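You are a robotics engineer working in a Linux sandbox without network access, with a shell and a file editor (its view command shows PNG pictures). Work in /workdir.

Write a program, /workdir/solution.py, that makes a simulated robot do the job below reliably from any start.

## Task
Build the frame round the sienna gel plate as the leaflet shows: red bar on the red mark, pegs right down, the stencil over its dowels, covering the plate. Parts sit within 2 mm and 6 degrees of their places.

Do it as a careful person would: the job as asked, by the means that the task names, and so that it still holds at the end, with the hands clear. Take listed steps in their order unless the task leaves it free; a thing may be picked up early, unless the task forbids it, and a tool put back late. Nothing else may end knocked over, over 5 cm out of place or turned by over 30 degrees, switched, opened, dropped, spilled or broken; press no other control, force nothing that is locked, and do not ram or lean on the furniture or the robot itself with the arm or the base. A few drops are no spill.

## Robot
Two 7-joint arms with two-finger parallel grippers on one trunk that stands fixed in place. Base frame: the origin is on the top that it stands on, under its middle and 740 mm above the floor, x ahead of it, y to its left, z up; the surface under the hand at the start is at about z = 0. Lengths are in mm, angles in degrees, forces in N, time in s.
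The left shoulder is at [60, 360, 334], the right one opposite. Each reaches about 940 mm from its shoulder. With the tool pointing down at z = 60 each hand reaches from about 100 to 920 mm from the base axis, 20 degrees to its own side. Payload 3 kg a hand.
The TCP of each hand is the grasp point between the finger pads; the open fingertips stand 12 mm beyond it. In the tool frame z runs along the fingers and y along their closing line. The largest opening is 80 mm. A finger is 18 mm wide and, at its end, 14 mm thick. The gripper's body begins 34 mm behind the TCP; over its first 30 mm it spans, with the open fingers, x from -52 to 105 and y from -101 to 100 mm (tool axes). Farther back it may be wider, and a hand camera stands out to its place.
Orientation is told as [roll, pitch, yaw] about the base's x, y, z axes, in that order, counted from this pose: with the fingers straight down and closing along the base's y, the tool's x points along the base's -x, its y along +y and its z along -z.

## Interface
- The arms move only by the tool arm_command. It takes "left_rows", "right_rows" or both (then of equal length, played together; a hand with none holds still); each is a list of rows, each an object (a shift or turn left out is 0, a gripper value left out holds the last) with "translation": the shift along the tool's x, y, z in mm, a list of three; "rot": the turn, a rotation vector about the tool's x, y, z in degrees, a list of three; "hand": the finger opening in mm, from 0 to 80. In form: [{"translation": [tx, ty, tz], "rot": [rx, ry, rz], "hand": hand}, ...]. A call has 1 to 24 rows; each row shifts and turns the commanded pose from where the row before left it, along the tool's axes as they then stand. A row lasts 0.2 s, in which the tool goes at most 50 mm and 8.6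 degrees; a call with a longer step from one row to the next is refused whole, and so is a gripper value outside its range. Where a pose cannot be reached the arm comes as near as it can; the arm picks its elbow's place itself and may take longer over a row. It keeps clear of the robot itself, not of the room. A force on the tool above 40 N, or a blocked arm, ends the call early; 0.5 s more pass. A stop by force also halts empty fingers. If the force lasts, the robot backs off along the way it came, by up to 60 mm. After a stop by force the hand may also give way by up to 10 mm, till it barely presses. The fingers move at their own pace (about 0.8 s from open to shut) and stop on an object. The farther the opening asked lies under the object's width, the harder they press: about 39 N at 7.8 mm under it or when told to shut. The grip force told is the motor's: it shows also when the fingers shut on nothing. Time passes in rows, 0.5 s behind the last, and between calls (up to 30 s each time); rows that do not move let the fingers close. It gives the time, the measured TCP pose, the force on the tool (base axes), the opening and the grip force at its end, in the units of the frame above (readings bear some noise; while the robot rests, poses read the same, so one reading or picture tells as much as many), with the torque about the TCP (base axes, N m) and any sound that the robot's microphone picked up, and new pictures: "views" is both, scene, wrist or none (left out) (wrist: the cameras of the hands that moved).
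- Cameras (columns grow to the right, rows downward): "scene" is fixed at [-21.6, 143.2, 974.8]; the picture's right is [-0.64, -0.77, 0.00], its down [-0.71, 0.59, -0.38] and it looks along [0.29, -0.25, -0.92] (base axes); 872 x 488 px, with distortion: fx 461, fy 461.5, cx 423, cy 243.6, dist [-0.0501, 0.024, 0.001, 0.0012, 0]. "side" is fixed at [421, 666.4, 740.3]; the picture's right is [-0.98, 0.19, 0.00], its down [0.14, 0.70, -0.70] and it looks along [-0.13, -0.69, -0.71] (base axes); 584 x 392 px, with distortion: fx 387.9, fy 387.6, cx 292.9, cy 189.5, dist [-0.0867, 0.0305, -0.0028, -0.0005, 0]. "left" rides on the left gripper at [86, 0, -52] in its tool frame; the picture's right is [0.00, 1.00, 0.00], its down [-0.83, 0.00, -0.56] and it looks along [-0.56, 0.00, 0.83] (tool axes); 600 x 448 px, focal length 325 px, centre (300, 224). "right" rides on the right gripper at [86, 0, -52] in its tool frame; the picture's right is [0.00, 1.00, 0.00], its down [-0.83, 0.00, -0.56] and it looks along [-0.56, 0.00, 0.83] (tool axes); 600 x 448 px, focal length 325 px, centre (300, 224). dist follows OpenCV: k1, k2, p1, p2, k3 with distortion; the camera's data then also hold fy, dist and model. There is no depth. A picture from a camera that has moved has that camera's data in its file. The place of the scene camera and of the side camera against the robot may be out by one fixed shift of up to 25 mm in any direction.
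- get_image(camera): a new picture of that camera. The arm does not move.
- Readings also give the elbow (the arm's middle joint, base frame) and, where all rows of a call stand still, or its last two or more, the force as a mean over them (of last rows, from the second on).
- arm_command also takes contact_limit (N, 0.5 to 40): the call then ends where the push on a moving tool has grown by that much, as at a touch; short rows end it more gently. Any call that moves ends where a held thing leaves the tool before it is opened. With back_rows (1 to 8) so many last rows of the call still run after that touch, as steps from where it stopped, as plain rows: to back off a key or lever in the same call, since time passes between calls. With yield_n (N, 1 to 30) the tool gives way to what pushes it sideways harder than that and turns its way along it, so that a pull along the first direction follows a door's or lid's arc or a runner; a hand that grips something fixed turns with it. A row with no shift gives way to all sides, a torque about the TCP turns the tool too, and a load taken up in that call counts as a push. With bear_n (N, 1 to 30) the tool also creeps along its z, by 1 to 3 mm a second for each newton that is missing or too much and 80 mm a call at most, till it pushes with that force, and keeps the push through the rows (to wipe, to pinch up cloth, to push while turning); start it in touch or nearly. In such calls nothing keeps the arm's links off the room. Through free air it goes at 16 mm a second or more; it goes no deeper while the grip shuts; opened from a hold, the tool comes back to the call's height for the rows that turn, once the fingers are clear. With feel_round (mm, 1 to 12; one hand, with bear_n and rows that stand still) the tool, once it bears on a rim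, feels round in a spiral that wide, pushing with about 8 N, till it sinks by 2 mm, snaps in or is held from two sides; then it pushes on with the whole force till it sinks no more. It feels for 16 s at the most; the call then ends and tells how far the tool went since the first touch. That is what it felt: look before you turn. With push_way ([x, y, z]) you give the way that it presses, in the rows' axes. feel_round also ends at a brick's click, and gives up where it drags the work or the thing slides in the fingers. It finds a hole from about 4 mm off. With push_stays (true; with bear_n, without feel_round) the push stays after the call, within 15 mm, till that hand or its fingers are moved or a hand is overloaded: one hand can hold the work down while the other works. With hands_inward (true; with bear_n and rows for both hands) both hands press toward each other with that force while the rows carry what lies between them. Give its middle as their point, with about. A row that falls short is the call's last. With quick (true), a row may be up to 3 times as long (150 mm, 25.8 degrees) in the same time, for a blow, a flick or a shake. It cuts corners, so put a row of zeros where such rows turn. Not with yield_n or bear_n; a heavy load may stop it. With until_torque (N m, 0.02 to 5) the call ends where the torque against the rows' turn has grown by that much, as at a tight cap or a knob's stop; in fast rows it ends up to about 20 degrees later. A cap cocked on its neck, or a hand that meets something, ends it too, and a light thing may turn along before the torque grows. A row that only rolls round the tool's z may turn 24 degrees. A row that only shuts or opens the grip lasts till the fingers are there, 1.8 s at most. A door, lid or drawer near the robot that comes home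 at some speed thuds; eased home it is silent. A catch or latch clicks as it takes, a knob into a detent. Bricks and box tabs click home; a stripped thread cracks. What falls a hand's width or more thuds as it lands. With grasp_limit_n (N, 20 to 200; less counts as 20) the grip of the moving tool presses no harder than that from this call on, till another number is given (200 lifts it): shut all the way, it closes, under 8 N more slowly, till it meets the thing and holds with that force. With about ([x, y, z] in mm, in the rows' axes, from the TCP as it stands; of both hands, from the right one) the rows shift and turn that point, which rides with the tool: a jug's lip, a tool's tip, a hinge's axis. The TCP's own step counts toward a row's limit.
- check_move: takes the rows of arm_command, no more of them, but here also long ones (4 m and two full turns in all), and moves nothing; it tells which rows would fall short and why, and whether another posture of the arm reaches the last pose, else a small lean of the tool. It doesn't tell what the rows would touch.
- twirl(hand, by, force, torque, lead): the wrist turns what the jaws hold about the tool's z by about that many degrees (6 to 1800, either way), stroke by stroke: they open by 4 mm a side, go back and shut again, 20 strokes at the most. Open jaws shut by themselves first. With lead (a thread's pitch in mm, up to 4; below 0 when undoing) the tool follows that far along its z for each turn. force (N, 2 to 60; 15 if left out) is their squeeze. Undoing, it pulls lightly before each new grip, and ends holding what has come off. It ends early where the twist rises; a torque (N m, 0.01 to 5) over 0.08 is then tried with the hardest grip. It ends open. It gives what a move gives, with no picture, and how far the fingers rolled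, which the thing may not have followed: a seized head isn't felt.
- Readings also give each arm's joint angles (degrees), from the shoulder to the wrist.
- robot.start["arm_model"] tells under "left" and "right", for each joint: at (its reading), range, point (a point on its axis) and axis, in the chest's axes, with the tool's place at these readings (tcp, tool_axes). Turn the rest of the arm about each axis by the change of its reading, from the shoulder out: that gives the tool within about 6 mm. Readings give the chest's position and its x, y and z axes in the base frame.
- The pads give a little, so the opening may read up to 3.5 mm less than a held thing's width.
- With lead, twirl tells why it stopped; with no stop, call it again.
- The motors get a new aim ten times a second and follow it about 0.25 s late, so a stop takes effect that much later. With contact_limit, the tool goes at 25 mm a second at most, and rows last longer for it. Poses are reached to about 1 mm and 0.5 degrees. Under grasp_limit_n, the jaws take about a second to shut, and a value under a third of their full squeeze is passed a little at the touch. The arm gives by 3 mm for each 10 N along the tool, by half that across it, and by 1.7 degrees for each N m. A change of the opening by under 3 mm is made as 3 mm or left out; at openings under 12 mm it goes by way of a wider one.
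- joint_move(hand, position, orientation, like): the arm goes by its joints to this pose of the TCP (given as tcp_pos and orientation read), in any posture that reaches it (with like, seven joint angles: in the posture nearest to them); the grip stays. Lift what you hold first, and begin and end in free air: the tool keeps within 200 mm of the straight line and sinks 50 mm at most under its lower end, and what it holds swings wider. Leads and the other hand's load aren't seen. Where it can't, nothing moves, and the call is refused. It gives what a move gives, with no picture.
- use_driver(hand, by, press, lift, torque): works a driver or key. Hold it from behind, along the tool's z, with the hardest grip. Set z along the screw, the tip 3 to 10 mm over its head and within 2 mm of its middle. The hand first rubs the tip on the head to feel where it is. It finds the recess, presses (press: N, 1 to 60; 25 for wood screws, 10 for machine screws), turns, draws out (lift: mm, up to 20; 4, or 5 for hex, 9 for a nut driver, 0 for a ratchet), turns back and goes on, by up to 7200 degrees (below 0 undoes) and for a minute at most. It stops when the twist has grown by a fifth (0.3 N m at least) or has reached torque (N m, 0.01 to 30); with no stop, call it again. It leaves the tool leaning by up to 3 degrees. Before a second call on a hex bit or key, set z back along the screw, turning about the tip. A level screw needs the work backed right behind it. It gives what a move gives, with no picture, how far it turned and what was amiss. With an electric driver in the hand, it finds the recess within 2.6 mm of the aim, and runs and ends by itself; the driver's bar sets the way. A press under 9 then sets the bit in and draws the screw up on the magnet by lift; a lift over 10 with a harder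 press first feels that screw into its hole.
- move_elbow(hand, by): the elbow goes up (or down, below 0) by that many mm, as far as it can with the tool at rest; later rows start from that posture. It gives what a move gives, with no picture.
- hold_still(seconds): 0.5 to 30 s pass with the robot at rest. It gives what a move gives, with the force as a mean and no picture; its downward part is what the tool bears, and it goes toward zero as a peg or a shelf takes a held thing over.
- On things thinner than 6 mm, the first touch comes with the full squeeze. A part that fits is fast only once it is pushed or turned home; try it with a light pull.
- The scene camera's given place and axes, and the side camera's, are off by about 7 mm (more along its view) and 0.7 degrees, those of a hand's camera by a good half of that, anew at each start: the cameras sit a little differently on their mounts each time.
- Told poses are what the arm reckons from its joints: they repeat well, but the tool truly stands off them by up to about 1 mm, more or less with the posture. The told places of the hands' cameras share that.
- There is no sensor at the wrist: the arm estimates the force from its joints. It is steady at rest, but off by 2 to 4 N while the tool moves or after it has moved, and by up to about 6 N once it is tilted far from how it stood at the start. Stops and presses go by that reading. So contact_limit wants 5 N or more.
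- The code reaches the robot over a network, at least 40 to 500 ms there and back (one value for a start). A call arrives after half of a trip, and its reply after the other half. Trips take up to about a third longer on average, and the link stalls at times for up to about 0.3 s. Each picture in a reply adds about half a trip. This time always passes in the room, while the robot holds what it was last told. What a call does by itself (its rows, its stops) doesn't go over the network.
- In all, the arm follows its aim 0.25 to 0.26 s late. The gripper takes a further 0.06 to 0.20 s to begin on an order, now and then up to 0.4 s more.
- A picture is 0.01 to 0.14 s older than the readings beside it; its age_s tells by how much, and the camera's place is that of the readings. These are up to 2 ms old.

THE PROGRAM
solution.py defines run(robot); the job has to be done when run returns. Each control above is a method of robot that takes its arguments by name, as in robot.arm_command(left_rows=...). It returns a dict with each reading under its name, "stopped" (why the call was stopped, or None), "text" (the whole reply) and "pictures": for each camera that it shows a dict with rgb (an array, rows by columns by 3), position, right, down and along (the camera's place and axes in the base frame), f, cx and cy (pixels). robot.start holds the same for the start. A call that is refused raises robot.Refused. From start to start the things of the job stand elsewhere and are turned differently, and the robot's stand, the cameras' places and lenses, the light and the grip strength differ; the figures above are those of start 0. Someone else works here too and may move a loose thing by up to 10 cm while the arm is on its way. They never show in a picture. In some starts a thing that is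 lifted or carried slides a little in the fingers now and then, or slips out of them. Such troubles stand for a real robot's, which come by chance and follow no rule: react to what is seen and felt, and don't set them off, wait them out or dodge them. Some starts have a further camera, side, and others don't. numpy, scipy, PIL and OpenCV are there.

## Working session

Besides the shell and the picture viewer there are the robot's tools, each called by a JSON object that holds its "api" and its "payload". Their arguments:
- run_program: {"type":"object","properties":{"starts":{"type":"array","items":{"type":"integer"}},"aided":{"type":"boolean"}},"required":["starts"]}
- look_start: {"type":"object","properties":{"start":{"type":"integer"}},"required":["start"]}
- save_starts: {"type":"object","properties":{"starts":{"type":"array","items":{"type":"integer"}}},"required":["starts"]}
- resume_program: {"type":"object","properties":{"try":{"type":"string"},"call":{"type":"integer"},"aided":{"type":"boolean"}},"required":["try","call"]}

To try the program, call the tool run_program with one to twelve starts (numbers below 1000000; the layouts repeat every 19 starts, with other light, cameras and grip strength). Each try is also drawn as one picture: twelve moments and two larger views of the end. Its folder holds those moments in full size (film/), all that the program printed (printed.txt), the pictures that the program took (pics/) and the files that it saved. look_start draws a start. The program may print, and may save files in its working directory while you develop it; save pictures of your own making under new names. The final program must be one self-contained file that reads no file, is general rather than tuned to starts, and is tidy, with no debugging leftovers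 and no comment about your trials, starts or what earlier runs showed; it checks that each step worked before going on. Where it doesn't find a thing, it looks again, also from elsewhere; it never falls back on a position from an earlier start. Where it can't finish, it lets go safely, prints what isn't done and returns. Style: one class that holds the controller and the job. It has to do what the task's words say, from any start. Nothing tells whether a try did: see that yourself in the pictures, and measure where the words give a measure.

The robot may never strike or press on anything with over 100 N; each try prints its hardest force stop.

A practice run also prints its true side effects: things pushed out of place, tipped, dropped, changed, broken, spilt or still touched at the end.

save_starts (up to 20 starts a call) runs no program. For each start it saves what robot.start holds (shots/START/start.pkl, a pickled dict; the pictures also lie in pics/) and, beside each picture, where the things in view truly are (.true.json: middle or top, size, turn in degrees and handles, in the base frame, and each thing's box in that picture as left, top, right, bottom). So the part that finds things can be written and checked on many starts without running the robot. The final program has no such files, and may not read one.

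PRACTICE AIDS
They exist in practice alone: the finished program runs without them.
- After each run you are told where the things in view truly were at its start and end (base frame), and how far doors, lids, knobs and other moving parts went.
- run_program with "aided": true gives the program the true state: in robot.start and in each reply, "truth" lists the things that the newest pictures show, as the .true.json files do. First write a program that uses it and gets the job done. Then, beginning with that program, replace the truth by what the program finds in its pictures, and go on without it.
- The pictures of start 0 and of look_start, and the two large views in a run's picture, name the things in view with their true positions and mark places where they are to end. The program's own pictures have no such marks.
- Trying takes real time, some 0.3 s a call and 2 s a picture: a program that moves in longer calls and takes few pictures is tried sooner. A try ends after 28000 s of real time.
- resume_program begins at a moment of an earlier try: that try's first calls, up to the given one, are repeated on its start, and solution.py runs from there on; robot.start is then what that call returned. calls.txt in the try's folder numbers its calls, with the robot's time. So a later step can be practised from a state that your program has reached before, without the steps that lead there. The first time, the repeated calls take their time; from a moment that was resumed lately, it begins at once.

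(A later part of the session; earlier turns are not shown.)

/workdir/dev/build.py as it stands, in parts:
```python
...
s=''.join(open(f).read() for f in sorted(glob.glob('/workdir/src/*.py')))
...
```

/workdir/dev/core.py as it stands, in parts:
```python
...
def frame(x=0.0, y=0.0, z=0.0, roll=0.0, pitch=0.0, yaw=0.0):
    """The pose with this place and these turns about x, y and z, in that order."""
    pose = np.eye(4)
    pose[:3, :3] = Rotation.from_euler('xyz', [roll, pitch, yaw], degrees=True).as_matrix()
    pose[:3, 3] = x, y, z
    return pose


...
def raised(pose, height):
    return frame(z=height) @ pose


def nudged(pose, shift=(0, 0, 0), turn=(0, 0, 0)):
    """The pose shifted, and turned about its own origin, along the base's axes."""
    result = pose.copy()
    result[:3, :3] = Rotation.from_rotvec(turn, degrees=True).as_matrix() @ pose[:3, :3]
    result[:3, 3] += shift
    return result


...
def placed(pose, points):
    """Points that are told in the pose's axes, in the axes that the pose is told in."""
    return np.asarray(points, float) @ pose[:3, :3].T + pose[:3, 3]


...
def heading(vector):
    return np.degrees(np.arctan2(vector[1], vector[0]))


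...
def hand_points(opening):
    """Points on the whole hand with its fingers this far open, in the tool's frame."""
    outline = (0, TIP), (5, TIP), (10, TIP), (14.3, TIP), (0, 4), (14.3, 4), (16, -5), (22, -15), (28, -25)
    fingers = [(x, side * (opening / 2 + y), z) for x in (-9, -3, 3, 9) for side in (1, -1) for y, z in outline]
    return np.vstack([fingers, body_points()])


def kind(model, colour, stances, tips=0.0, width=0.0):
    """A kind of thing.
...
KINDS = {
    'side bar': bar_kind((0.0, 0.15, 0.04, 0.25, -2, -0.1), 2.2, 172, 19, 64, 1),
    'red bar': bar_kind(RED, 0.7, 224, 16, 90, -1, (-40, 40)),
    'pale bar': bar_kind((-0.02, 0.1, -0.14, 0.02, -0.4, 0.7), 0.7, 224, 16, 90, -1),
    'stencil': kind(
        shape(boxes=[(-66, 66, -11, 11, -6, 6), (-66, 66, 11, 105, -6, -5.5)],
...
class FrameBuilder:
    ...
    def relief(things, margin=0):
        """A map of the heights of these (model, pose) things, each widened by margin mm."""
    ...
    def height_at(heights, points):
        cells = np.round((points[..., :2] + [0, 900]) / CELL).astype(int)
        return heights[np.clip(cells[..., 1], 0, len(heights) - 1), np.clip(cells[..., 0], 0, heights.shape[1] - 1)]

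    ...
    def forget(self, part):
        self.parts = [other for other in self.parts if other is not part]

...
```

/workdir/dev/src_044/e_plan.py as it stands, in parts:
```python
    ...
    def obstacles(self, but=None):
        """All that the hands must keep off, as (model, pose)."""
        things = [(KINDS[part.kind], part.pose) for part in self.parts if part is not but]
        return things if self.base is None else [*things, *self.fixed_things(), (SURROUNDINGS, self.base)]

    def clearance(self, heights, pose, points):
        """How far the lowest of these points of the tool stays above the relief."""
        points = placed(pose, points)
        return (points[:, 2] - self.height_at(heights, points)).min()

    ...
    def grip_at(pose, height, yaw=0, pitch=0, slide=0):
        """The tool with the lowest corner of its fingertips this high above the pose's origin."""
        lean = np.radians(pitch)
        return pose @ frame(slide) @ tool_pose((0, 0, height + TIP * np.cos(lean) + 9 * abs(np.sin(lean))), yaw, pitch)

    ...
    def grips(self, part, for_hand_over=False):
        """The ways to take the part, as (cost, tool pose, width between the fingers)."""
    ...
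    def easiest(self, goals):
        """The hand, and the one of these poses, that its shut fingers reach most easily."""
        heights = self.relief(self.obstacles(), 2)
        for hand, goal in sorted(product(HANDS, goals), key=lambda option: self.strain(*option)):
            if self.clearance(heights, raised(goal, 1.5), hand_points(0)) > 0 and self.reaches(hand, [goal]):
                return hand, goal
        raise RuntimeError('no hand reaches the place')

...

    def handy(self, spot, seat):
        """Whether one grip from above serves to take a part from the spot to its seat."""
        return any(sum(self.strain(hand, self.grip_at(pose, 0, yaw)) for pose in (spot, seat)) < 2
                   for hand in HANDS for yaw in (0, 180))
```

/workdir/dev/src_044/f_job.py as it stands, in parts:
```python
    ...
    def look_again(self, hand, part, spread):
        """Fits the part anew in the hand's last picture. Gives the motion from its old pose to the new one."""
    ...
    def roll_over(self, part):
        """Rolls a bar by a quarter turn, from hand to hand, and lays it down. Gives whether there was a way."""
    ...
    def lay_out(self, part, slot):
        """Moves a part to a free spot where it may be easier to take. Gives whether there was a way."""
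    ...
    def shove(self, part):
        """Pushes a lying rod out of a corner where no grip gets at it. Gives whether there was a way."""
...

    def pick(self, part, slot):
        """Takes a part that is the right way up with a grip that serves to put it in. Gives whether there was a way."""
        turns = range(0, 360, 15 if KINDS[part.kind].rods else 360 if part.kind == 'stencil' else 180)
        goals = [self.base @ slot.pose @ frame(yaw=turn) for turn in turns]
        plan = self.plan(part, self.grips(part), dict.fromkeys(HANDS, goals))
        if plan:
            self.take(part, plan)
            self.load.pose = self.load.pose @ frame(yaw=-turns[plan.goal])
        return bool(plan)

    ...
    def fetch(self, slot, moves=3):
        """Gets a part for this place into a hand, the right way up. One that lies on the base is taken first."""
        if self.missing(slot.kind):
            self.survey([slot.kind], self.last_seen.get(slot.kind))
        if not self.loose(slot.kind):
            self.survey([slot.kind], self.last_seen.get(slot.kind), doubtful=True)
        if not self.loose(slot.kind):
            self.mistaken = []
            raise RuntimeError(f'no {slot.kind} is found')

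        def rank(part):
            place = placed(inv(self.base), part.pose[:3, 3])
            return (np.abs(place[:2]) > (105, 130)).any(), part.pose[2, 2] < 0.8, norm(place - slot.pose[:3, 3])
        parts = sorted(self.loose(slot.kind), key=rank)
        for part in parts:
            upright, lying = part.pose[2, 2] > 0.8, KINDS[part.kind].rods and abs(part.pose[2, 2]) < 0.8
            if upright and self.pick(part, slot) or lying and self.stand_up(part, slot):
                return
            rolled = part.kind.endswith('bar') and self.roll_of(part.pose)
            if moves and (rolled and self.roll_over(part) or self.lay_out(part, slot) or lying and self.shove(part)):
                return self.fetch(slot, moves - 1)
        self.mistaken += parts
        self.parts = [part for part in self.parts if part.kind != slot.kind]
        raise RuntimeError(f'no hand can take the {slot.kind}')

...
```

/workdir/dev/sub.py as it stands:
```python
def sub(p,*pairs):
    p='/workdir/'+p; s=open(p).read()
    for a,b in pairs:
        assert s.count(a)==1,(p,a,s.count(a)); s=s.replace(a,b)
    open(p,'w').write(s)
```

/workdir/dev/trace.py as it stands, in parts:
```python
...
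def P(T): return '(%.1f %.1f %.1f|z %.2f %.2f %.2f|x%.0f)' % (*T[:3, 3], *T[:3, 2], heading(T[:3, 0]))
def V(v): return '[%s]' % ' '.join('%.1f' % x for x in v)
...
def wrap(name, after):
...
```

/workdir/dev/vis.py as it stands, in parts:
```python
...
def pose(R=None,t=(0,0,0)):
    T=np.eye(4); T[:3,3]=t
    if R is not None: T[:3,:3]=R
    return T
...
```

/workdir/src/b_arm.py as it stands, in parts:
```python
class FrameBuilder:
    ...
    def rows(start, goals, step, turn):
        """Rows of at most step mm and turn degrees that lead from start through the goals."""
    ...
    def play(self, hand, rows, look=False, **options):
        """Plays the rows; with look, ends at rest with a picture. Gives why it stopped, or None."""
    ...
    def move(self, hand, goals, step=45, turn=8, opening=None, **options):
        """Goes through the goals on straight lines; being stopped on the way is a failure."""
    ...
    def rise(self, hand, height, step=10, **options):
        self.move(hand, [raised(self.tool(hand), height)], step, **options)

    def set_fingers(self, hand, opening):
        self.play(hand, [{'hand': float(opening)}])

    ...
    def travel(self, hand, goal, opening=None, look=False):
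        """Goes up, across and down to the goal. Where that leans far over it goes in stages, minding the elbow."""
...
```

```bash
cd /workdir; cat dev/replay.py dev/build.py dev/mkresume.py dev/sum.sh; cat dev/trace.py; ls runs | tail -30; ls runs/045_start104; cat runs/045_start104/printed.txt
```

```text
"""Replays a logged run through the current code up to a call, to get the builder's state."""
import sys,pickle; sys.path.insert(0,'/workdir/dev')
from core import *
from draw import overlay
np.set_printoptions(precision=2, suppress=True, linewidth=150)
class Stop(Exception): pass
class Fake:
    class Refused(Exception): pass
    def __init__(s,log,upto): s.log=log; s.start=log[0][2]; s.i=0; s.upto=upto
    def __getattr__(s,name):
        def call(**kw):
            if s.i>=s.upto: raise Stop()
            s.i+=1; assert s.log[s.i][0]==name,(s.i,name,s.log[s.i][0]); return s.log[s.i][2]
        return call
def load(run): return pickle.load(open(f'/workdir/runs/{run}/log.pkl','rb'))
def calibrated(log):
    f=Fake(log,10**6); b=FrameBuilder(f); b.find_base()
    for h in HANDS: b.calibrate(b.other(h))
    return b
def view_at(b,log,i):
    b.state=log[i][2]; return b.view(next(h for h in HANDS if h in b.state['pictures']))
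def cases(run):
    import pickle
    return pickle.load(open(f'/workdir/runs/{run}/cases.pkl','rb'))
def builder(run,i,log=None,cs=None):
    """builder in the state of the last recorded case at or before call i"""
    log=log or load(run); cs=cs or cases(run); b=FrameBuilder(Fake(log,0))
    c=[c for c in cs if c[1]<=i]; vars(b).update(__import__('copy').deepcopy((c or cs)[-1 if c else 0][2])); b.state=log[i][2]; return b
def crop(b,v,T,items,half=60,scale=3,gamma=.7):
    c=b.project(v,T[:3,3])[0].astype(int); c=np.clip([600-c[0],448-c[1]],half,[600-half,448-half])
    return overlay(b,v,items,scale,(c[0]-half,c[1]-half,c[0]+half,c[1]+half),gamma)
def grid(ims,cols):
    ims=ims+[ims[0]*0]*(-len(ims)%cols); cv2.imwrite('/tmp/m.png',np.vstack([np.hstack(ims[k:k+cols]) for k in range(0,len(ims),cols)]))
def true_pose(t):
    if 'dowel' in t['name'] and 45<t['tilt']<135: return frame(*t['centre'],pitch=90,yaw=t['yaw']+90)
    return frame(*t['centre'])
import sys,glob
mode=sys.argv[1]
s=''.join(open(f).read() for f in sorted(glob.glob('/workdir/src/*.py')))
open('/workdir/dev/core.py','w').write(s)
if mode=='dev': s+=''.join(open(f).read() for f in ['/workdir/dev/rec.py']+sys.argv[2:])
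else: s+=open('/workdir/dev/final.py').read()
compile(s,'solution.py','exec')
open('/workdir/solution.py','w').write(s); print(len(s.split('\n')),'lines')
"""dev/mkresume.py RUN CALL [NSLOTS] [python statements]: writes dev/resume.py with the builder's state at that call"""
import sys,base64; sys.path.insert(0,'/workdir/dev')
from replay import *
run,i=sys.argv[1],int(sys.argv[2]); log=load(run); b=builder(run,i,log)
v={k:x for k,x in vars(b).items() if k not in ('robot','state')}
j={h+'_joint angles':log[0][2][h+'_joint angles'] for h in HANDS}
print([(s.kind,s.filled,s.done) for s in b.slots if s.filled], b.load and b.load.kind, [(p.kind,p.pose[:3,3].round()) for p in b.parts])
open('/workdir/dev/resume.py','w').write(f'''
import base64; TRIES = 4
def dev_main(robot):
    b = FrameBuilder(robot); v, j = pickle.loads(base64.b64decode({base64.b64encode(pickle.dumps((v,j)))!r}))
    vars(b).update(v); b.state = robot.start; robot.start = {{**robot.start, **j}}
    {sys.argv[4] if len(sys.argv)>4 else 'pass'}
    try:
        for slot in [s for s in b.slots if not s.done][:{sys.argv[3] if len(sys.argv)>3 else 11}]:
            b.tried = []
            if not b.persist(slot.kind, TRIES, b.install, slot): break
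    finally: pickle.dump(CASES, open('cases.pkl', 'wb'))
''')
#!/bin/bash
# anomalies of a run:  dev/sum.sh 026
for d in /workdir/runs/$1_*; do echo "== $(basename $d)"; grep '!!\|^##' $d/trace.txt | grep -v "cpu\|frame is built" | cut -c1-${2:-170}; done

import functools, sys, copy
OUT = open('trace.txt', 'w'); CASES = []
def say(*a): OUT.write(" ".join(map(str, a)) + "\n"); OUT.flush()
def P(T): return '(%.1f %.1f %.1f|z %.2f %.2f %.2f|x%.0f)' % (*T[:3, 3], *T[:3, 2], heading(T[:3, 0]))
def V(v): return '[%s]' % ' '.join('%.1f' % x for x in v)
def tilt(T): return np.degrees(np.arccos(min(1, abs(T[2, 2]))))
def name_of(m): return next((k for k, v in KINDS.items() if v is m), 'base' if len(m.points) > 500 else 'fingers')
def wrap(name, after):
    f = getattr(FrameBuilder, name)
    @functools.wraps(f)
    def g(self, *a, **k):
        if name in ('fit_load', 'measure', 'grasp', 'take', 'survey', 'plan'):
            CASES.append((name, len(self.robot.log) - 1, copy.deepcopy({k: v for k, v in vars(self).items() if k not in ('robot', 'state')}), copy.deepcopy([x for x in a[:2] if not hasattr(x, 'image') and not isinstance(x, list)])))
        r = f(self, *a, **k); caller = sys._getframe(1).f_code.co_name
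        t = after(self, r, caller, *a, **k)
        if t: say('%4d %4.0fs %s: %s' % (len(self.robot.log) - 1, self.state['time_s'], name, t))
        return r
    setattr(FrameBuilder, name, g)
def truths(self, kind, pose, limit=1.6):
    c = [t for t in self.state.get('truth', []) if kind.split()[0] in t['name'] and 'tilt' in t]
    mid = placed(pose, (0, 47, 0) if kind == 'stencil' else (0, 0, 0))
    t = min(c, key=lambda t: norm(np.array(t['centre']) - mid), default=None)
    if not t: return ''
    tt = min(t['tilt'], 180 - t['tilt']); e = mid - t['centre']
    return ' ERR%s t%.0f/%s%s' % (V(e), tilt(pose), tt, ' !!' if np.abs(e).max() > limit or abs(tt - tilt(pose)) > 2.6 else '')
def on_fit(self, r, caller, model, guess, *a, **k):
    d = np.hstack(gap(guess, r[0]))
    if caller in ('hand_over', 'grasp') or caller in ('track_base', 'seat') and (r[1] < .6 or norm(d[:3]) > 2):
        return '%s %s q%.2f %s%s' % (caller, name_of(model), r[1], V(d), ' !!' if r[1] < .45 else '')
wrap('fit', on_fit)
wrap('fit_load', lambda s, r, c, v: '%s held %s w%.1f%s' % (s.load.kind, P(s.load.pose), v.opening, truths(s, s.load.kind, r[1])))
FITS = []
wrap('fit_loose', lambda s, r, c, m, g, *a: c in ('look_again', '<listcomp>') and FITS.append((r[1], 'q%.2f %s%s' % (r[1], P(r[0]), truths(s, name_of(m), r[0], 2)))))
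def flush(s, *a, **k):
    t = FITS and 'hover %s' % max(FITS)[1]; FITS.clear(); return t
wrap('look_again', lambda s, r, c, h, part, spread: '%s %s q%.2f%s' % (part.kind, P(part.pose), (max(FITS)[0], FITS.clear())[0], truths(s, part.kind, part.pose, 2.2)))
wrap('refit_widely', lambda s, r, c, m, p, q, v: c == 'look_again' and r[1] > q and 'q%.2f->%.2f %s !!' % (q, r[1], P(r[0])))
wrap('nudge', lambda s, r, c, h, slot, seat, side, b: c == 'confirm' and '%s %s side %d !!' % (h, slot.kind, side))
wrap('take', lambda *a, **k: None)
wrap('note_parts', lambda s, r, c, v, *a: ' '.join('%s%.2f(%.0f,%.0f,%.0f)' % (p.kind[:4], p.merit, *p.pose[:3, 3]) for p in s.parts))
wrap('reaches', lambda s, r, c, h, g: not r and '%s NO %s %s' % (h, ' '.join(P(x) for x in g), s.robot.log[-1][2]['text'][:140].replace('\n', ' ')))
wrap('plan', lambda s, r, c, p, *a: '%s %s -> ' % (p.kind, P(p.pose)) + ('%s cost %.1f open %d grip %s put %s%s' % (r.hand, r.cost, r.width + r.spare, P(r.grip), P(r.put), ' !!' * int(r.cost > 4)) if r else 'none !!'))
wrap('grasp', lambda s, r, c, h, *a: '%s w%.1f f%.0f held %s' % (h, s.opening(h), s.state[h + '_grip_force'], P(s.load.pose)))
wrap('push_down', lambda s, r, c, h, g, *a: 'short %.1f off %s%s' % (r, V(gap(g, s.tool(h))[0]), ' !!' * int(r > 1.2)))
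wrap('measure', lambda s, r, c, h, slot: r and '%s err mean %s max %.1f base %s%s%s' % (slot.kind, V(r[1].mean(0)), np.abs(r[1]).max(), V(s.base[:3, 3]), truths(s, slot.kind, r[0]), ' !!' * int(np.abs(r[1]).max() > 1.6)))
wrap('ways_round', lambda s, r, c, h, g: r[0] and ' '.join(V(x) for x in r[0]))
wrap('in_reach', lambda s, r, c, h, w: c == '<genexpr>' and not r and 'via NO %s %s !!' % (h, s.robot.log[-1][2]['text'][:110].replace('\n', ' ')))
wrap('recover', lambda s, r, c: flush(s) or 'done')
_print = print
def print(*a): _print(*(str(x)[:100] if 'Traceback' not in str(x) else x for x in a)); say('##', *a)
def dev_main(robot):
    try: FrameBuilder(robot).build()
    finally:
        L = [r for n, k, r in robot.log if 'right_elbow' in r]; y = min(r['right_elbow'][1] for r in L); j = max(r[h + '_joint angles'][3] for r in L for h in HANDS)
        say('elbow y %.0f j4 %.0f joint_moves %d%s' % (y, j, sum(n == 'joint_move' for n, k, r in robot.log), ' !!' * int(y < -470 or j > 168)))
        pickle.dump(CASES, open('cases.pkl', 'wb'))
042_start52
042_start53
042_start54
042_start56
042_start64
043_start56
044_start65
044_start67
044_start68
044_start69
044_start71
044_start72
044_start73
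044_start75
044_start76
044_start77
044_start78
044_start83
045_start100
045_start101
045_start102
045_start103
045_start104
045_start105
045_start106
045_start107
045_start108
045_start109
045_start110
045_start111
calls.txt
film
film.png
pics
printed.txt
solution.py
Fitting a side bar: stopped in row 4 (left hand): the force on the tool changed by as much as was asked; the commanded pose now lies on the row's line, as far along as the tool got
Fitting a side bar: the side bar is not where it was seen
Fitting a side bar: no hand can take the side bar
Fitting a side bar: no hand can take the side bar
Fitting a side bar: no hand can take the side bar
Fitting a side bar: the side bar rests otherwise than it seemed
Fitting a side bar: no hand can take the side bar
Fitting a side bar: the side bar rests otherwise than it seemed
Fitting a side bar: no hand can take the side bar
Fitting a side bar: the side bar rests otherwise than it seemed
Fitting a side bar: no hand can take the side bar
Fitting a side bar: the side bar rests otherwise than it seemed
Fitting a side bar: no hand can take the side bar
Fitting a side bar: the side bar rests otherwise than it seemed
Not done: side bar, red bar, pale bar, peg, peg, peg, peg, dowel, dowel, stencil.
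```

View /workdir/runs/045_start104/film.png

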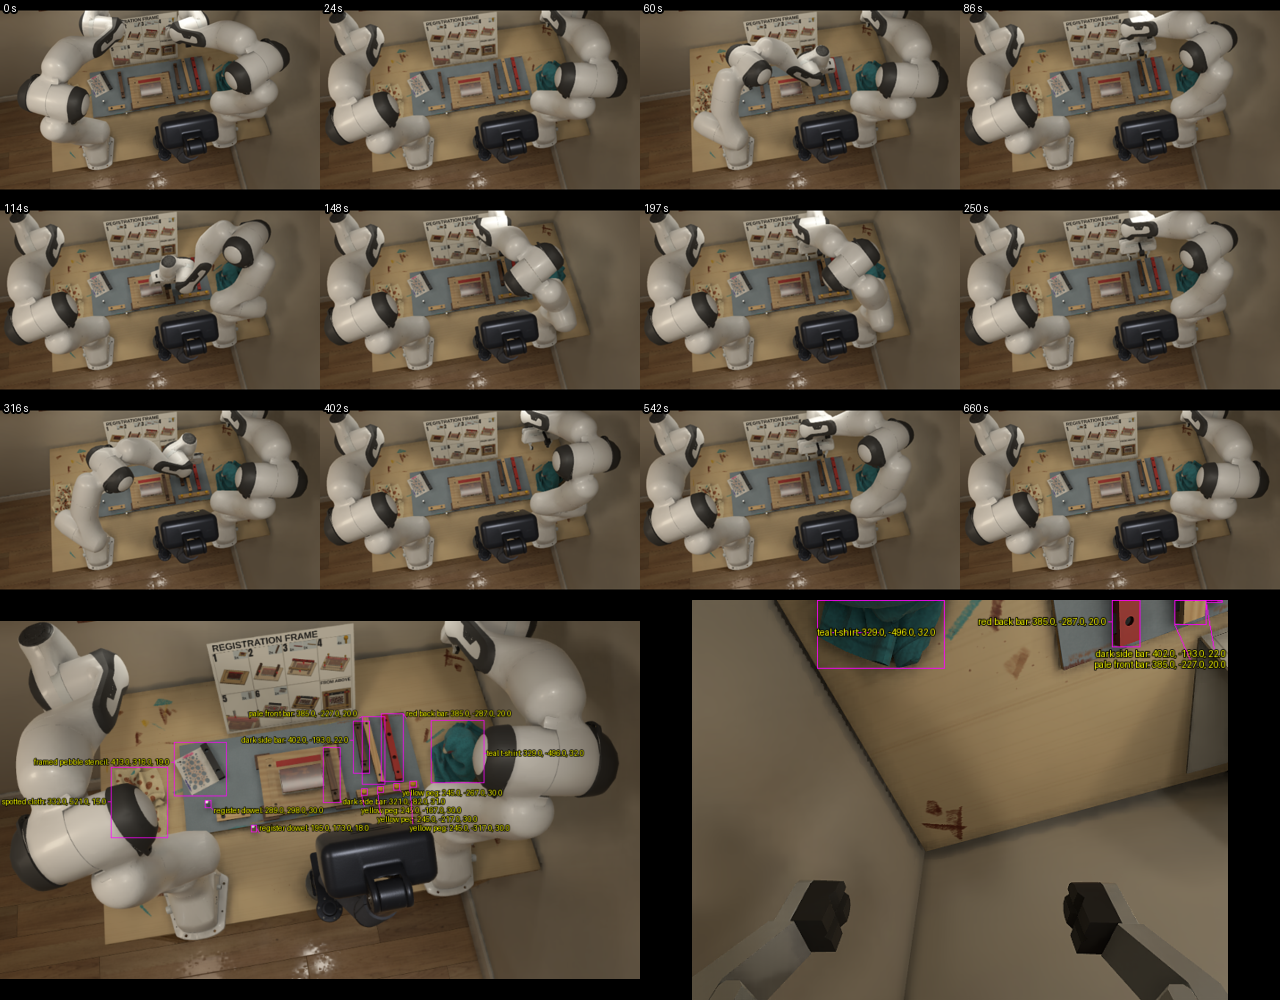

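```bash
cd /workdir; cat dev/rec.py dev/final.py; cat dev/drops.py | head -60
```

```text
import pickle, traceback, time
class Recorder:
    def __init__(s, robot):
        s.r = robot; s.start = robot.start; s.Refused = robot.Refused; s.log = [('start', {}, robot.start)]
    def __getattr__(s, name):
        def call(**kw):
            out = getattr(s.r, name)(**kw)
            s.log.append((name, kw, out))
            if out.get('stopped'): say('## [stop]', len(s.log) - 1, out['stopped'][:110])
            return out
        return call
def run(robot):
    np.set_printoptions(precision=2, suppress=True, linewidth=150)
    rec = Recorder(robot); t = time.process_time()
    try: dev_main(rec)
    except Exception: print(traceback.format_exc())
    finally:
        pickle.dump(rec.log, open('log.pkl', 'wb')); print('cpu %.0f s' % (time.process_time() - t))


def run(robot):
    FrameBuilder(robot).build()

# dev only: lets each kind's parts go once somewhere on the way, to practise the recovery
_travel = FrameBuilder.travel; DROPPED = {}
def dropping(self, hand, goal, opening=None, look=False):
    n = sum(s.done for s in self.slots)
    if self.load and self.load.hand == hand and sys._getframe(1).f_code.co_name == 'aim' and n not in DROPPED and n in DROP_AT:
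        DROPPED[n] = 1; rng = np.random.default_rng(int(abs(self.robot.start['left_tcp_pos'][0]) * 10) + n + SEED); move = self.move
        def part_way(hand, goals, step=45, turn=8, **k):
            rows = self.rows(self.tool(hand), goals, step, turn); del self.move
            self.play(hand, rows[:max(1, int(len(rows) * rng.uniform(.25, 1.05)))])
            self.set_fingers(hand, 45); self.rise(hand, 25); self.set_fingers(hand, 0)
            say('## DROP', self.load.kind, V(self.tool(hand)[:3, 3]), [(t['centre'], t['tilt']) for t in self.state.get('truth', []) if self.load.kind.split()[0] in t['name'] and 'tilt' in t and norm(np.subtract(t['centre'], self.tool(hand)[:3, 3])[:2]) < 90])
            raise RuntimeError('dropped on purpose')
        self.move = part_way
    return _travel(self, hand, goal, opening, look)
FrameBuilder.travel = dropping
DROP_AT = range(11); SEED = 0
```

```bash
cd /workdir; cp -r src dev/src_045; python - <<'EOF'
import sys; sys.path.insert(0,'dev')
from sub import sub
sub('src/e_plan.py',('''    def handy(self, spot, seat):''','''    def tracks(self, part):
        """The shifts over clear, level ground that give the fingers room beside a hemmed-in bar or stencil."""
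        points = placed(part.pose, KINDS[part.kind].points)
        heights, floor = self.relief(self.obstacles(but=part)), points[:, 2].min()
        easy = [(grip, width) for cost, grip, width in self.grips(part) if cost < 1.2]
        for spare, length, turn in product((40, 22), range(15, 91, 15), range(0, 360, 45)):
            shift = length * frame(yaw=heading(part.pose[:3, 0]) + turn)[:3, 0]
            ground = self.height_at(heights, points + np.linspace(0.3, 1.1, 8)[:, None, None] * shift)
            if ground.max() < floor + 3 and np.median(ground[-1]) > floor - 3 and any(
                    self.clearance(heights, nudged(grip, shift), hand_points(width + spare)) > 0.3
                    for grip, width in easy):
                yield shift

    def handy(self, spot, seat):'''))
sub('src/f_job.py',('''    def pick(self, part, slot):''','''    def drag(self, part):
        """Draws a hemmed-in bar or stencil into the open, with the fingertips on it. Gives whether there was a way."""
        shift = next(self.tracks(part), None)
        if shift is None:
            return False
        top = placed(part.pose, KINDS[part.kind].points)[:, 2].max()
        middle = frame(*part.pose[:2, 3], top, yaw=heading(part.pose[:3, 0]))
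        hand, touch = self.easiest([self.grip_at(middle, 0, yaw) for yaw in (0, 180)])
        self.travel(hand, raised(touch, 65), opening=80, look=True)
        touch = self.look_again(hand, part, 3) @ touch
        self.forget(part)
        self.last_seen[part.kind] = part.pose[:3, 3] + shift
        self.set_fingers(hand, 0)
        self.move(hand, [raised(touch, 20)], 15)
        self.move(hand, [raised(touch, 3)], 3, contact_limit=10)
        self.play(hand, [{}] * 6 + self.rows(touch, [nudged(touch, shift)], 2.5, 1), bear_n=10)
        self.rise(hand, 40)
        return True

    def pick(self, part, slot):'''),
('''            upright, lying = part.pose[2, 2] > 0.8, KINDS[part.kind].rods and abs(part.pose[2, 2]) < 0.8
''','''            is_rod = bool(KINDS[part.kind].rods)
            upright, lying = part.pose[2, 2] > 0.8, is_rod and abs(part.pose[2, 2]) < 0.8
'''),
('''            if moves and (rolled and self.roll_over(part) or self.lay_out(part, slot) or lying and self.shove(part)):
''','''            if moves and (rolled and self.roll_over(part) or self.lay_out(part, slot)
                          or lying and self.shove(part) or not is_rod and self.drag(part)):
'''))
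EOF
cat >> dev/trace.py <<'EOF'
wrap('drag', lambda s, r, c, p: '%s %s -> %s tool %s %s !!' % (p.kind, P(p.pose), r, V(s.last_seen.get(p.kind, ())), [(t['centre'], t['tilt'], t['yaw']) for t in s.state.get('truth', []) if p.kind.split()[0] in t['name'] and 'tilt' in t]))
EOF
python dev/build.py dev dev/trace.py
```

```text
1557 lines
```

{"api": "run_program", "payload": {"starts": [104,100,111], "aided": true}}

```text
start 104: the program ran to its end; ended at 705 s after 390 calls; force stops 0; side effects: none; picture: runs/046_start104/film.png
truly, at the start (base frame, mm): dark side bar middle [385.0, 183.0, 22.0], turned -88.0 degrees; dark side bar middle [385.0, -167.0, 22.0], turned -92.0 degrees; pale front bar middle [385.0, -227.0, 20.0], turned 1.0 degrees; red back bar middle [385.0, -287.0, 20.0], turned -1.0 degrees; yellow peg middle [245.0, -167.0, 30.0], turned -90.0 degrees; yellow peg middle [245.0, -217.0, 30.0], turned -90.0 degrees; yellow peg middle [245.0, -267.0, 30.0], turned -90.0 degrees; yellow peg middle [245.0, -317.0, 30.0], turned -90.0 degrees; register dowel middle [195.0, 173.0, 18.0], turned -33.0 degrees; register dowel middle [289.0, 298.0, 30.0], turned 103.0 degrees; framed pebble stencil middle [413.0, 316.0, 19.0], turned -159.0 degrees; frame leaflet middle [620.0, 8.0, 133.0], turned -90.0 degrees; frame project board middle [355.0, 8.0, 16.0], turned -90.0 degrees; gel plate base middle [320.0, 8.0, 26.0], turned -90.0 degrees; teal t-shirt middle [329.0, -496.0, 32.0], its own corners (two of the hem, then the upper outer ends) [[242.0, -503.0, 2.0], [314.0, -491.0, 1.0], [374.0, -594.0, 1.0], [270.0, -420.0, 1.0]], the middle of its top edge [416.0, -519.0, 2.0], 21% lying open
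truly, at the end (base frame, mm): dark side bar middle [319.0, 98.0, 31.0], turned -90.0 degrees; dark side bar middle [320.0, -82.0, 31.0], turned -90.0 degrees; pale front bar middle [256.0, 8.0, 32.0], turned 90.0 degrees; red back bar middle [383.0, 8.0, 32.0], turned 90.0 degrees; yellow peg middle [383.0, 98.0, 34.0], turned -90.0 degrees; yellow peg middle [256.0, -82.0, 34.0], turned -90.0 degrees; yellow peg middle [255.0, 97.0, 34.0], turned -90.0 degrees; yellow peg middle [383.0, -82.0, 34.0], turned -90.0 degrees; register dowel middle [383.0, -32.0, 42.0], turned -32.0 degrees; register dowel middle [383.0, 48.0, 43.0], turned 102.0 degrees; framed pebble stencil middle [336.0, 8.0, 47.0], turned -90.0 degrees; teal t-shirt middle [329.0, -496.0, 32.0], its own corners (two of the hem, then the upper outer ends) [[242.0, -503.0, 2.0], [314.0, -491.0, 1.0], [374.0, -594.0, 1.0], [270.0, -420.0, 1.0]], the middle of its top edge [416.0, -519.0, 2.0], 21% lying open; spotted cloth middle [332.0, 521.0, 15.0], its own corners [[468.0, 591.0, 1.0], [253.0, 601.0, 1.0], [205.0, 443.0, 1.0], [448.0, 453.0, 2.0]], 38% lying open
Fitting a pale bar: the pale bar is not between the shut fingers
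The frame is built.
cpu 48 s

start 100: the program ran to its end; ended at 736 s after 392 calls; force stops 0; side effects: none; picture: runs/046_start100/film.png
truly, at the start (base frame, mm): dark side bar middle [385.0, 183.0, 22.0], turned -88.0 degrees; dark side bar middle [385.0, -167.0, 22.0], turned -92.0 degrees; pale front bar middle [385.0, -227.0, 20.0], turned 1.0 degrees; red back bar middle [385.0, -287.0, 20.0], turned -1.0 degrees; yellow peg middle [245.0, -167.0, 30.0], turned -90.0 degrees; yellow peg middle [245.0, -217.0, 30.0], turned -90.0 degrees; yellow peg middle [245.0, -267.0, 30.0], turned -90.0 degrees; yellow peg middle [245.0, -317.0, 30.0], turned -90.0 degrees; register dowel middle [271.0, 203.0, 30.0], turned -175.0 degrees; register dowel middle [282.0, 299.0, 30.0], turned 34.0 degrees; framed pebble stencil middle [393.0, 297.0, 19.0], turned -89.0 degrees; frame leaflet middle [620.0, 8.0, 133.0], turned -90.0 degrees; frame project board middle [355.0, 8.0, 16.0], turned -90.0 degrees; gel plate base middle [320.0, 8.0, 26.0], turned -90.0 degrees
truly, at the end (base frame, mm): dark side bar middle [320.0, 98.0, 31.0], turned -90.0 degrees; dark side bar middle [321.0, -82.0, 31.0], turned -90.0 degrees; pale front bar middle [256.0, 8.0, 32.0], turned 90.0 degrees; red back bar middle [385.0, 8.0, 32.0], turned 90.0 degrees; yellow peg middle [384.0, 98.0, 34.0], turned -90.0 degrees; yellow peg middle [257.0, -82.0, 34.0], turned -90.0 degrees; yellow peg middle [256.0, 98.0, 34.0], turned -91.0 degrees; yellow peg middle [385.0, -82.0, 34.0], turned -90.0 degrees; register dowel middle [385.0, -31.0, 42.0], turned -175.0 degrees; register dowel middle [384.0, 48.0, 42.0], turned 24.0 degrees; framed pebble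 stencil middle [338.0, 8.0, 47.0], turned -90.0 degrees; teal t-shirt middle [329.0, -496.0, 32.0], its own corners (two of the hem, then the upper outer ends) [[241.0, -504.0, 2.0], [314.0, -491.0, 1.0], [374.0, -594.0, 1.0], [270.0, -420.0, 1.0]], the middle of its top edge [416.0, -519.0, 2.0], 21% lying open; spotted cloth middle [332.0, 521.0, 15.0], its own corners [[468.0, 591.0, 1.0], [253.0, 601.0, 1.0], [205.0, 443.0, 1.0], [448.0, 453.0, 2.0]], 38% lying open
Fitting a side bar: stopped in row 4 (left hand): the force on the tool changed by as much as was as
Fitting a side bar: the side bar is not where it was seen
The frame is built.
cpu 33 s

start 111: the program ran to its end; ended at 853 s after 430 calls; force stops 0; side effects: none; picture: runs/046_start111/film.png
truly, at the start (base frame, mm): dark side bar middle [385.0, 33.0, 22.0], turned -88.0 degrees; dark side bar middle [385.0, -317.0, 22.0], turned -92.0 degrees; pale front bar middle [385.0, -377.0, 20.0], turned 1.0 degrees; red back bar middle [385.0, -437.0, 20.0], turned -1.0 degrees; yellow peg middle [245.0, -317.0, 30.0], turned -90.0 degrees; yellow peg middle [245.0, -367.0, 30.0], turned -90.0 degrees; yellow peg middle [245.0, -417.0, 30.0], turned -90.0 degrees; yellow peg middle [245.0, -467.0, 30.0], turned -90.0 degrees; register dowel middle [154.0, 22.0, 18.0], turned 72.0 degrees; register dowel middle [279.0, 143.0, 30.0], turned 37.0 degrees; framed pebble stencil middle [438.0, 151.0, 19.0], turned 8.0 degrees; frame leaflet middle [620.0, -142.0, 133.0], turned -90.0 degrees; teal t-shirt middle [329.0, -646.0, 32.0], its own corners (two of the hem, then the upper outer ends) [[242.0, -653.0, 2.0], [314.0, -641.0, 1.0], [374.0, -744.0, 1.0], [270.0,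 -570.0, 1.0]], the middle of its top edge [416.0, -669.0, 2.0], 21% lying open; gel plate base middle [320.0, -142.0, 26.0], turned -90.0 degrees; frame project board middle [355.0, -142.0, 16.0], turned -90.0 degrees
truly, at the end (base frame, mm): dark side bar middle [319.0, -53.0, 31.0], turned -90.0 degrees; dark side bar middle [319.0, -233.0, 31.0], turned -90.0 degrees; pale front bar middle [255.0, -143.0, 32.0], turned 90.0 degrees; red back bar middle [383.0, -143.0, 32.0], turned 90.0 degrees; yellow peg middle [383.0, -52.0, 34.0], turned -90.0 degrees; yellow peg middle [255.0, -233.0, 34.0], turned -90.0 degrees; yellow peg middle [255.0, -53.0, 34.0], turned -90.0 degrees; yellow peg middle [383.0, -232.0, 34.0], turned -90.0 degrees; register dowel middle [383.0, -183.0, 42.0], turned 59.0 degrees; register dowel middle [383.0, -103.0, 42.0], turned 37.0 degrees; framed pebble stencil middle [336.0, -143.0, 47.0], turned -90.0 degrees; teal t-shirt middle [329.0, -646.0, 32.0], its own corners (two of the hem, then the upper outer ends) [[242.0, -653.0, 2.0], [314.0, -641.0, 1.0], [374.0, -744.0, 1.0], [270.0, -570.0, 1.0]], the middle of its top edge [416.0, -669.0, 2.0], 21% lying open; spotted cloth middle [332.0, 371.0, 15.0], its own corners [[468.0, 441.0, 1.0], [253.0, 451.0, 1.0], [205.0, 293.0, 1.0], [448.0, 303.0, 2.0]], 38% lying open
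Fitting a peg: the left arm did not get where it was sent
The frame is built.
cpu 29 s
```

```bash
cd /workdir; bash dev/sum.sh 046; grep -n "seat " runs/046_*/trace.txt | cut -c1-150; sed -n 40,75p runs/045_start104/calls.txt | cut -c1-140
```

```text
== 046_start100
## [stop] 27 stopped in row 4 (left hand): the force on the tool changed by as much as was asked; the commanded pose now li
## Fitting a side bar: stopped in row 4 (left hand): the force on the tool changed by as much as was asked; the commanded pose now lies on the row's line, as far along as
## Fitting a side bar: the side bar is not where it was seen
  35   74s recover: hover q0.17 (389.9 -171.1 22.1|z -0.00 -0.00 1.00|x179) ERR[39.9 -21.1 0.1] t0/0 !!
 299  577s fit_load: dowel held (0.8 -0.0 14.0|z 0.01 -0.01 -1.00|x-75) w10.9 ERR[0.3 -1.7 1.1] t1/1 !!
elbow y -350 j4 169 joint_moves 11 !!
== 046_start104
## Fitting a pale bar: the pale bar is not between the shut fingers
elbow y -356 j4 169 joint_moves 11 !!
== 046_start111
## Fitting a peg: the left arm did not get where it was sent
40 86.0 s arm_command
41 93.5 s check_move
42 99.3 s arm_command
43 100.1 s arm_command
44 101.5 s arm_command
45 103.9 s arm_command
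46 105.8 s arm_command
47 108.3 s arm_command
48 109.5 s arm_command
49 110.9 s arm_command
50 114.1 s arm_command
51 114.9 s arm_command
52 116.5 s arm_command
53 117.8 s arm_command
54 123.1 s arm_command
55 127.1 s arm_command
56 128.5 s arm_command
57 130.1 s arm_command
58 131.6 s arm_command
59 137.1 s arm_command
60 137.8 s arm_command
61 139.2 s arm_command
62 139.7 s check_move
63 141.7 s arm_command
64 143.1 s arm_command
65 147.6 s check_move
66 149.6 s arm_command
67 150.9 s arm_command
68 155.3 s check_move
69 157.3 s arm_command
70 158.7 s arm_command
71 162.3 s check_move
72 164.3 s arm_command
73 165.7 s arm_command
74 172.8 s check_move
75 174.8 s arm_command
```

```bash
cd /workdir; ls runs/045_start100/pics | head -30; ls runs/045_start100/pics | wc -l; cat runs/045_start100/pics/357_right.json; echo; head -12 runs/045_start100/calls.txt; sed -n 345,362p runs/045_start100/calls.txt; cat runs/045_start100/printed.txt
```

```text
000_left.json
000_left.png
000_right.json
000_right.png
000_scene.json
000_scene.png
000_side.json
000_side.png
004_right.json
004_right.png
007_right.json
007_right.png
013_left.json
013_left.png
019_right.json
019_right.png
025_left.json
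025_left.png
032_left.json
032_left.png
036_left.json
036_left.png
042_left.json
042_left.png
050_left.json
050_left.png
054_left.json
054_left.png
062_right.json
062_right.png
140
{"position": [406.9, -34.8, 129.9], "right": [-0.9647, -0.2635, -0.0037], "down": [-0.2191, 0.7942, 0.5668], "along": [-0.1464, 0.5476, -0.8239], "f": 324.6, "cx": 300.0, "cy": 224.0, "age_s": 0.091}
1 1.0 s arm_command
2 2.7 s joint_move
3 5.0 s arm_command
4 6.4 s arm_command
5 9.6 s arm_command
6 11.0 s arm_command
7 12.8 s arm_command
8 14.9 s joint_move
9 19.0 s arm_command
10 21.2 s arm_command
11 22.9 s arm_command
12 24.8 s joint_move
345 648.6 s arm_command
346 650.0 s arm_command
347 651.9 s arm_command
348 653.7 s arm_command
349 655.2 s arm_command
350 656.6 s arm_command
351 656.8 s check_move
352 660.3 s arm_command
353 661.2 s arm_command
354 662.8 s arm_command
355 664.4 s arm_command
356 665.7 s arm_command
357 666.8 s arm_command
358 668.2 s arm_command
359 669.7 s arm_command
360 671.2 s arm_command
361 672.6 s arm_command
362 674.1 s arm_command
Fitting a dowel: the red bar is not seen in its place
Fitting a dowel: the red bar is not seen in its place
The frame is built.
```

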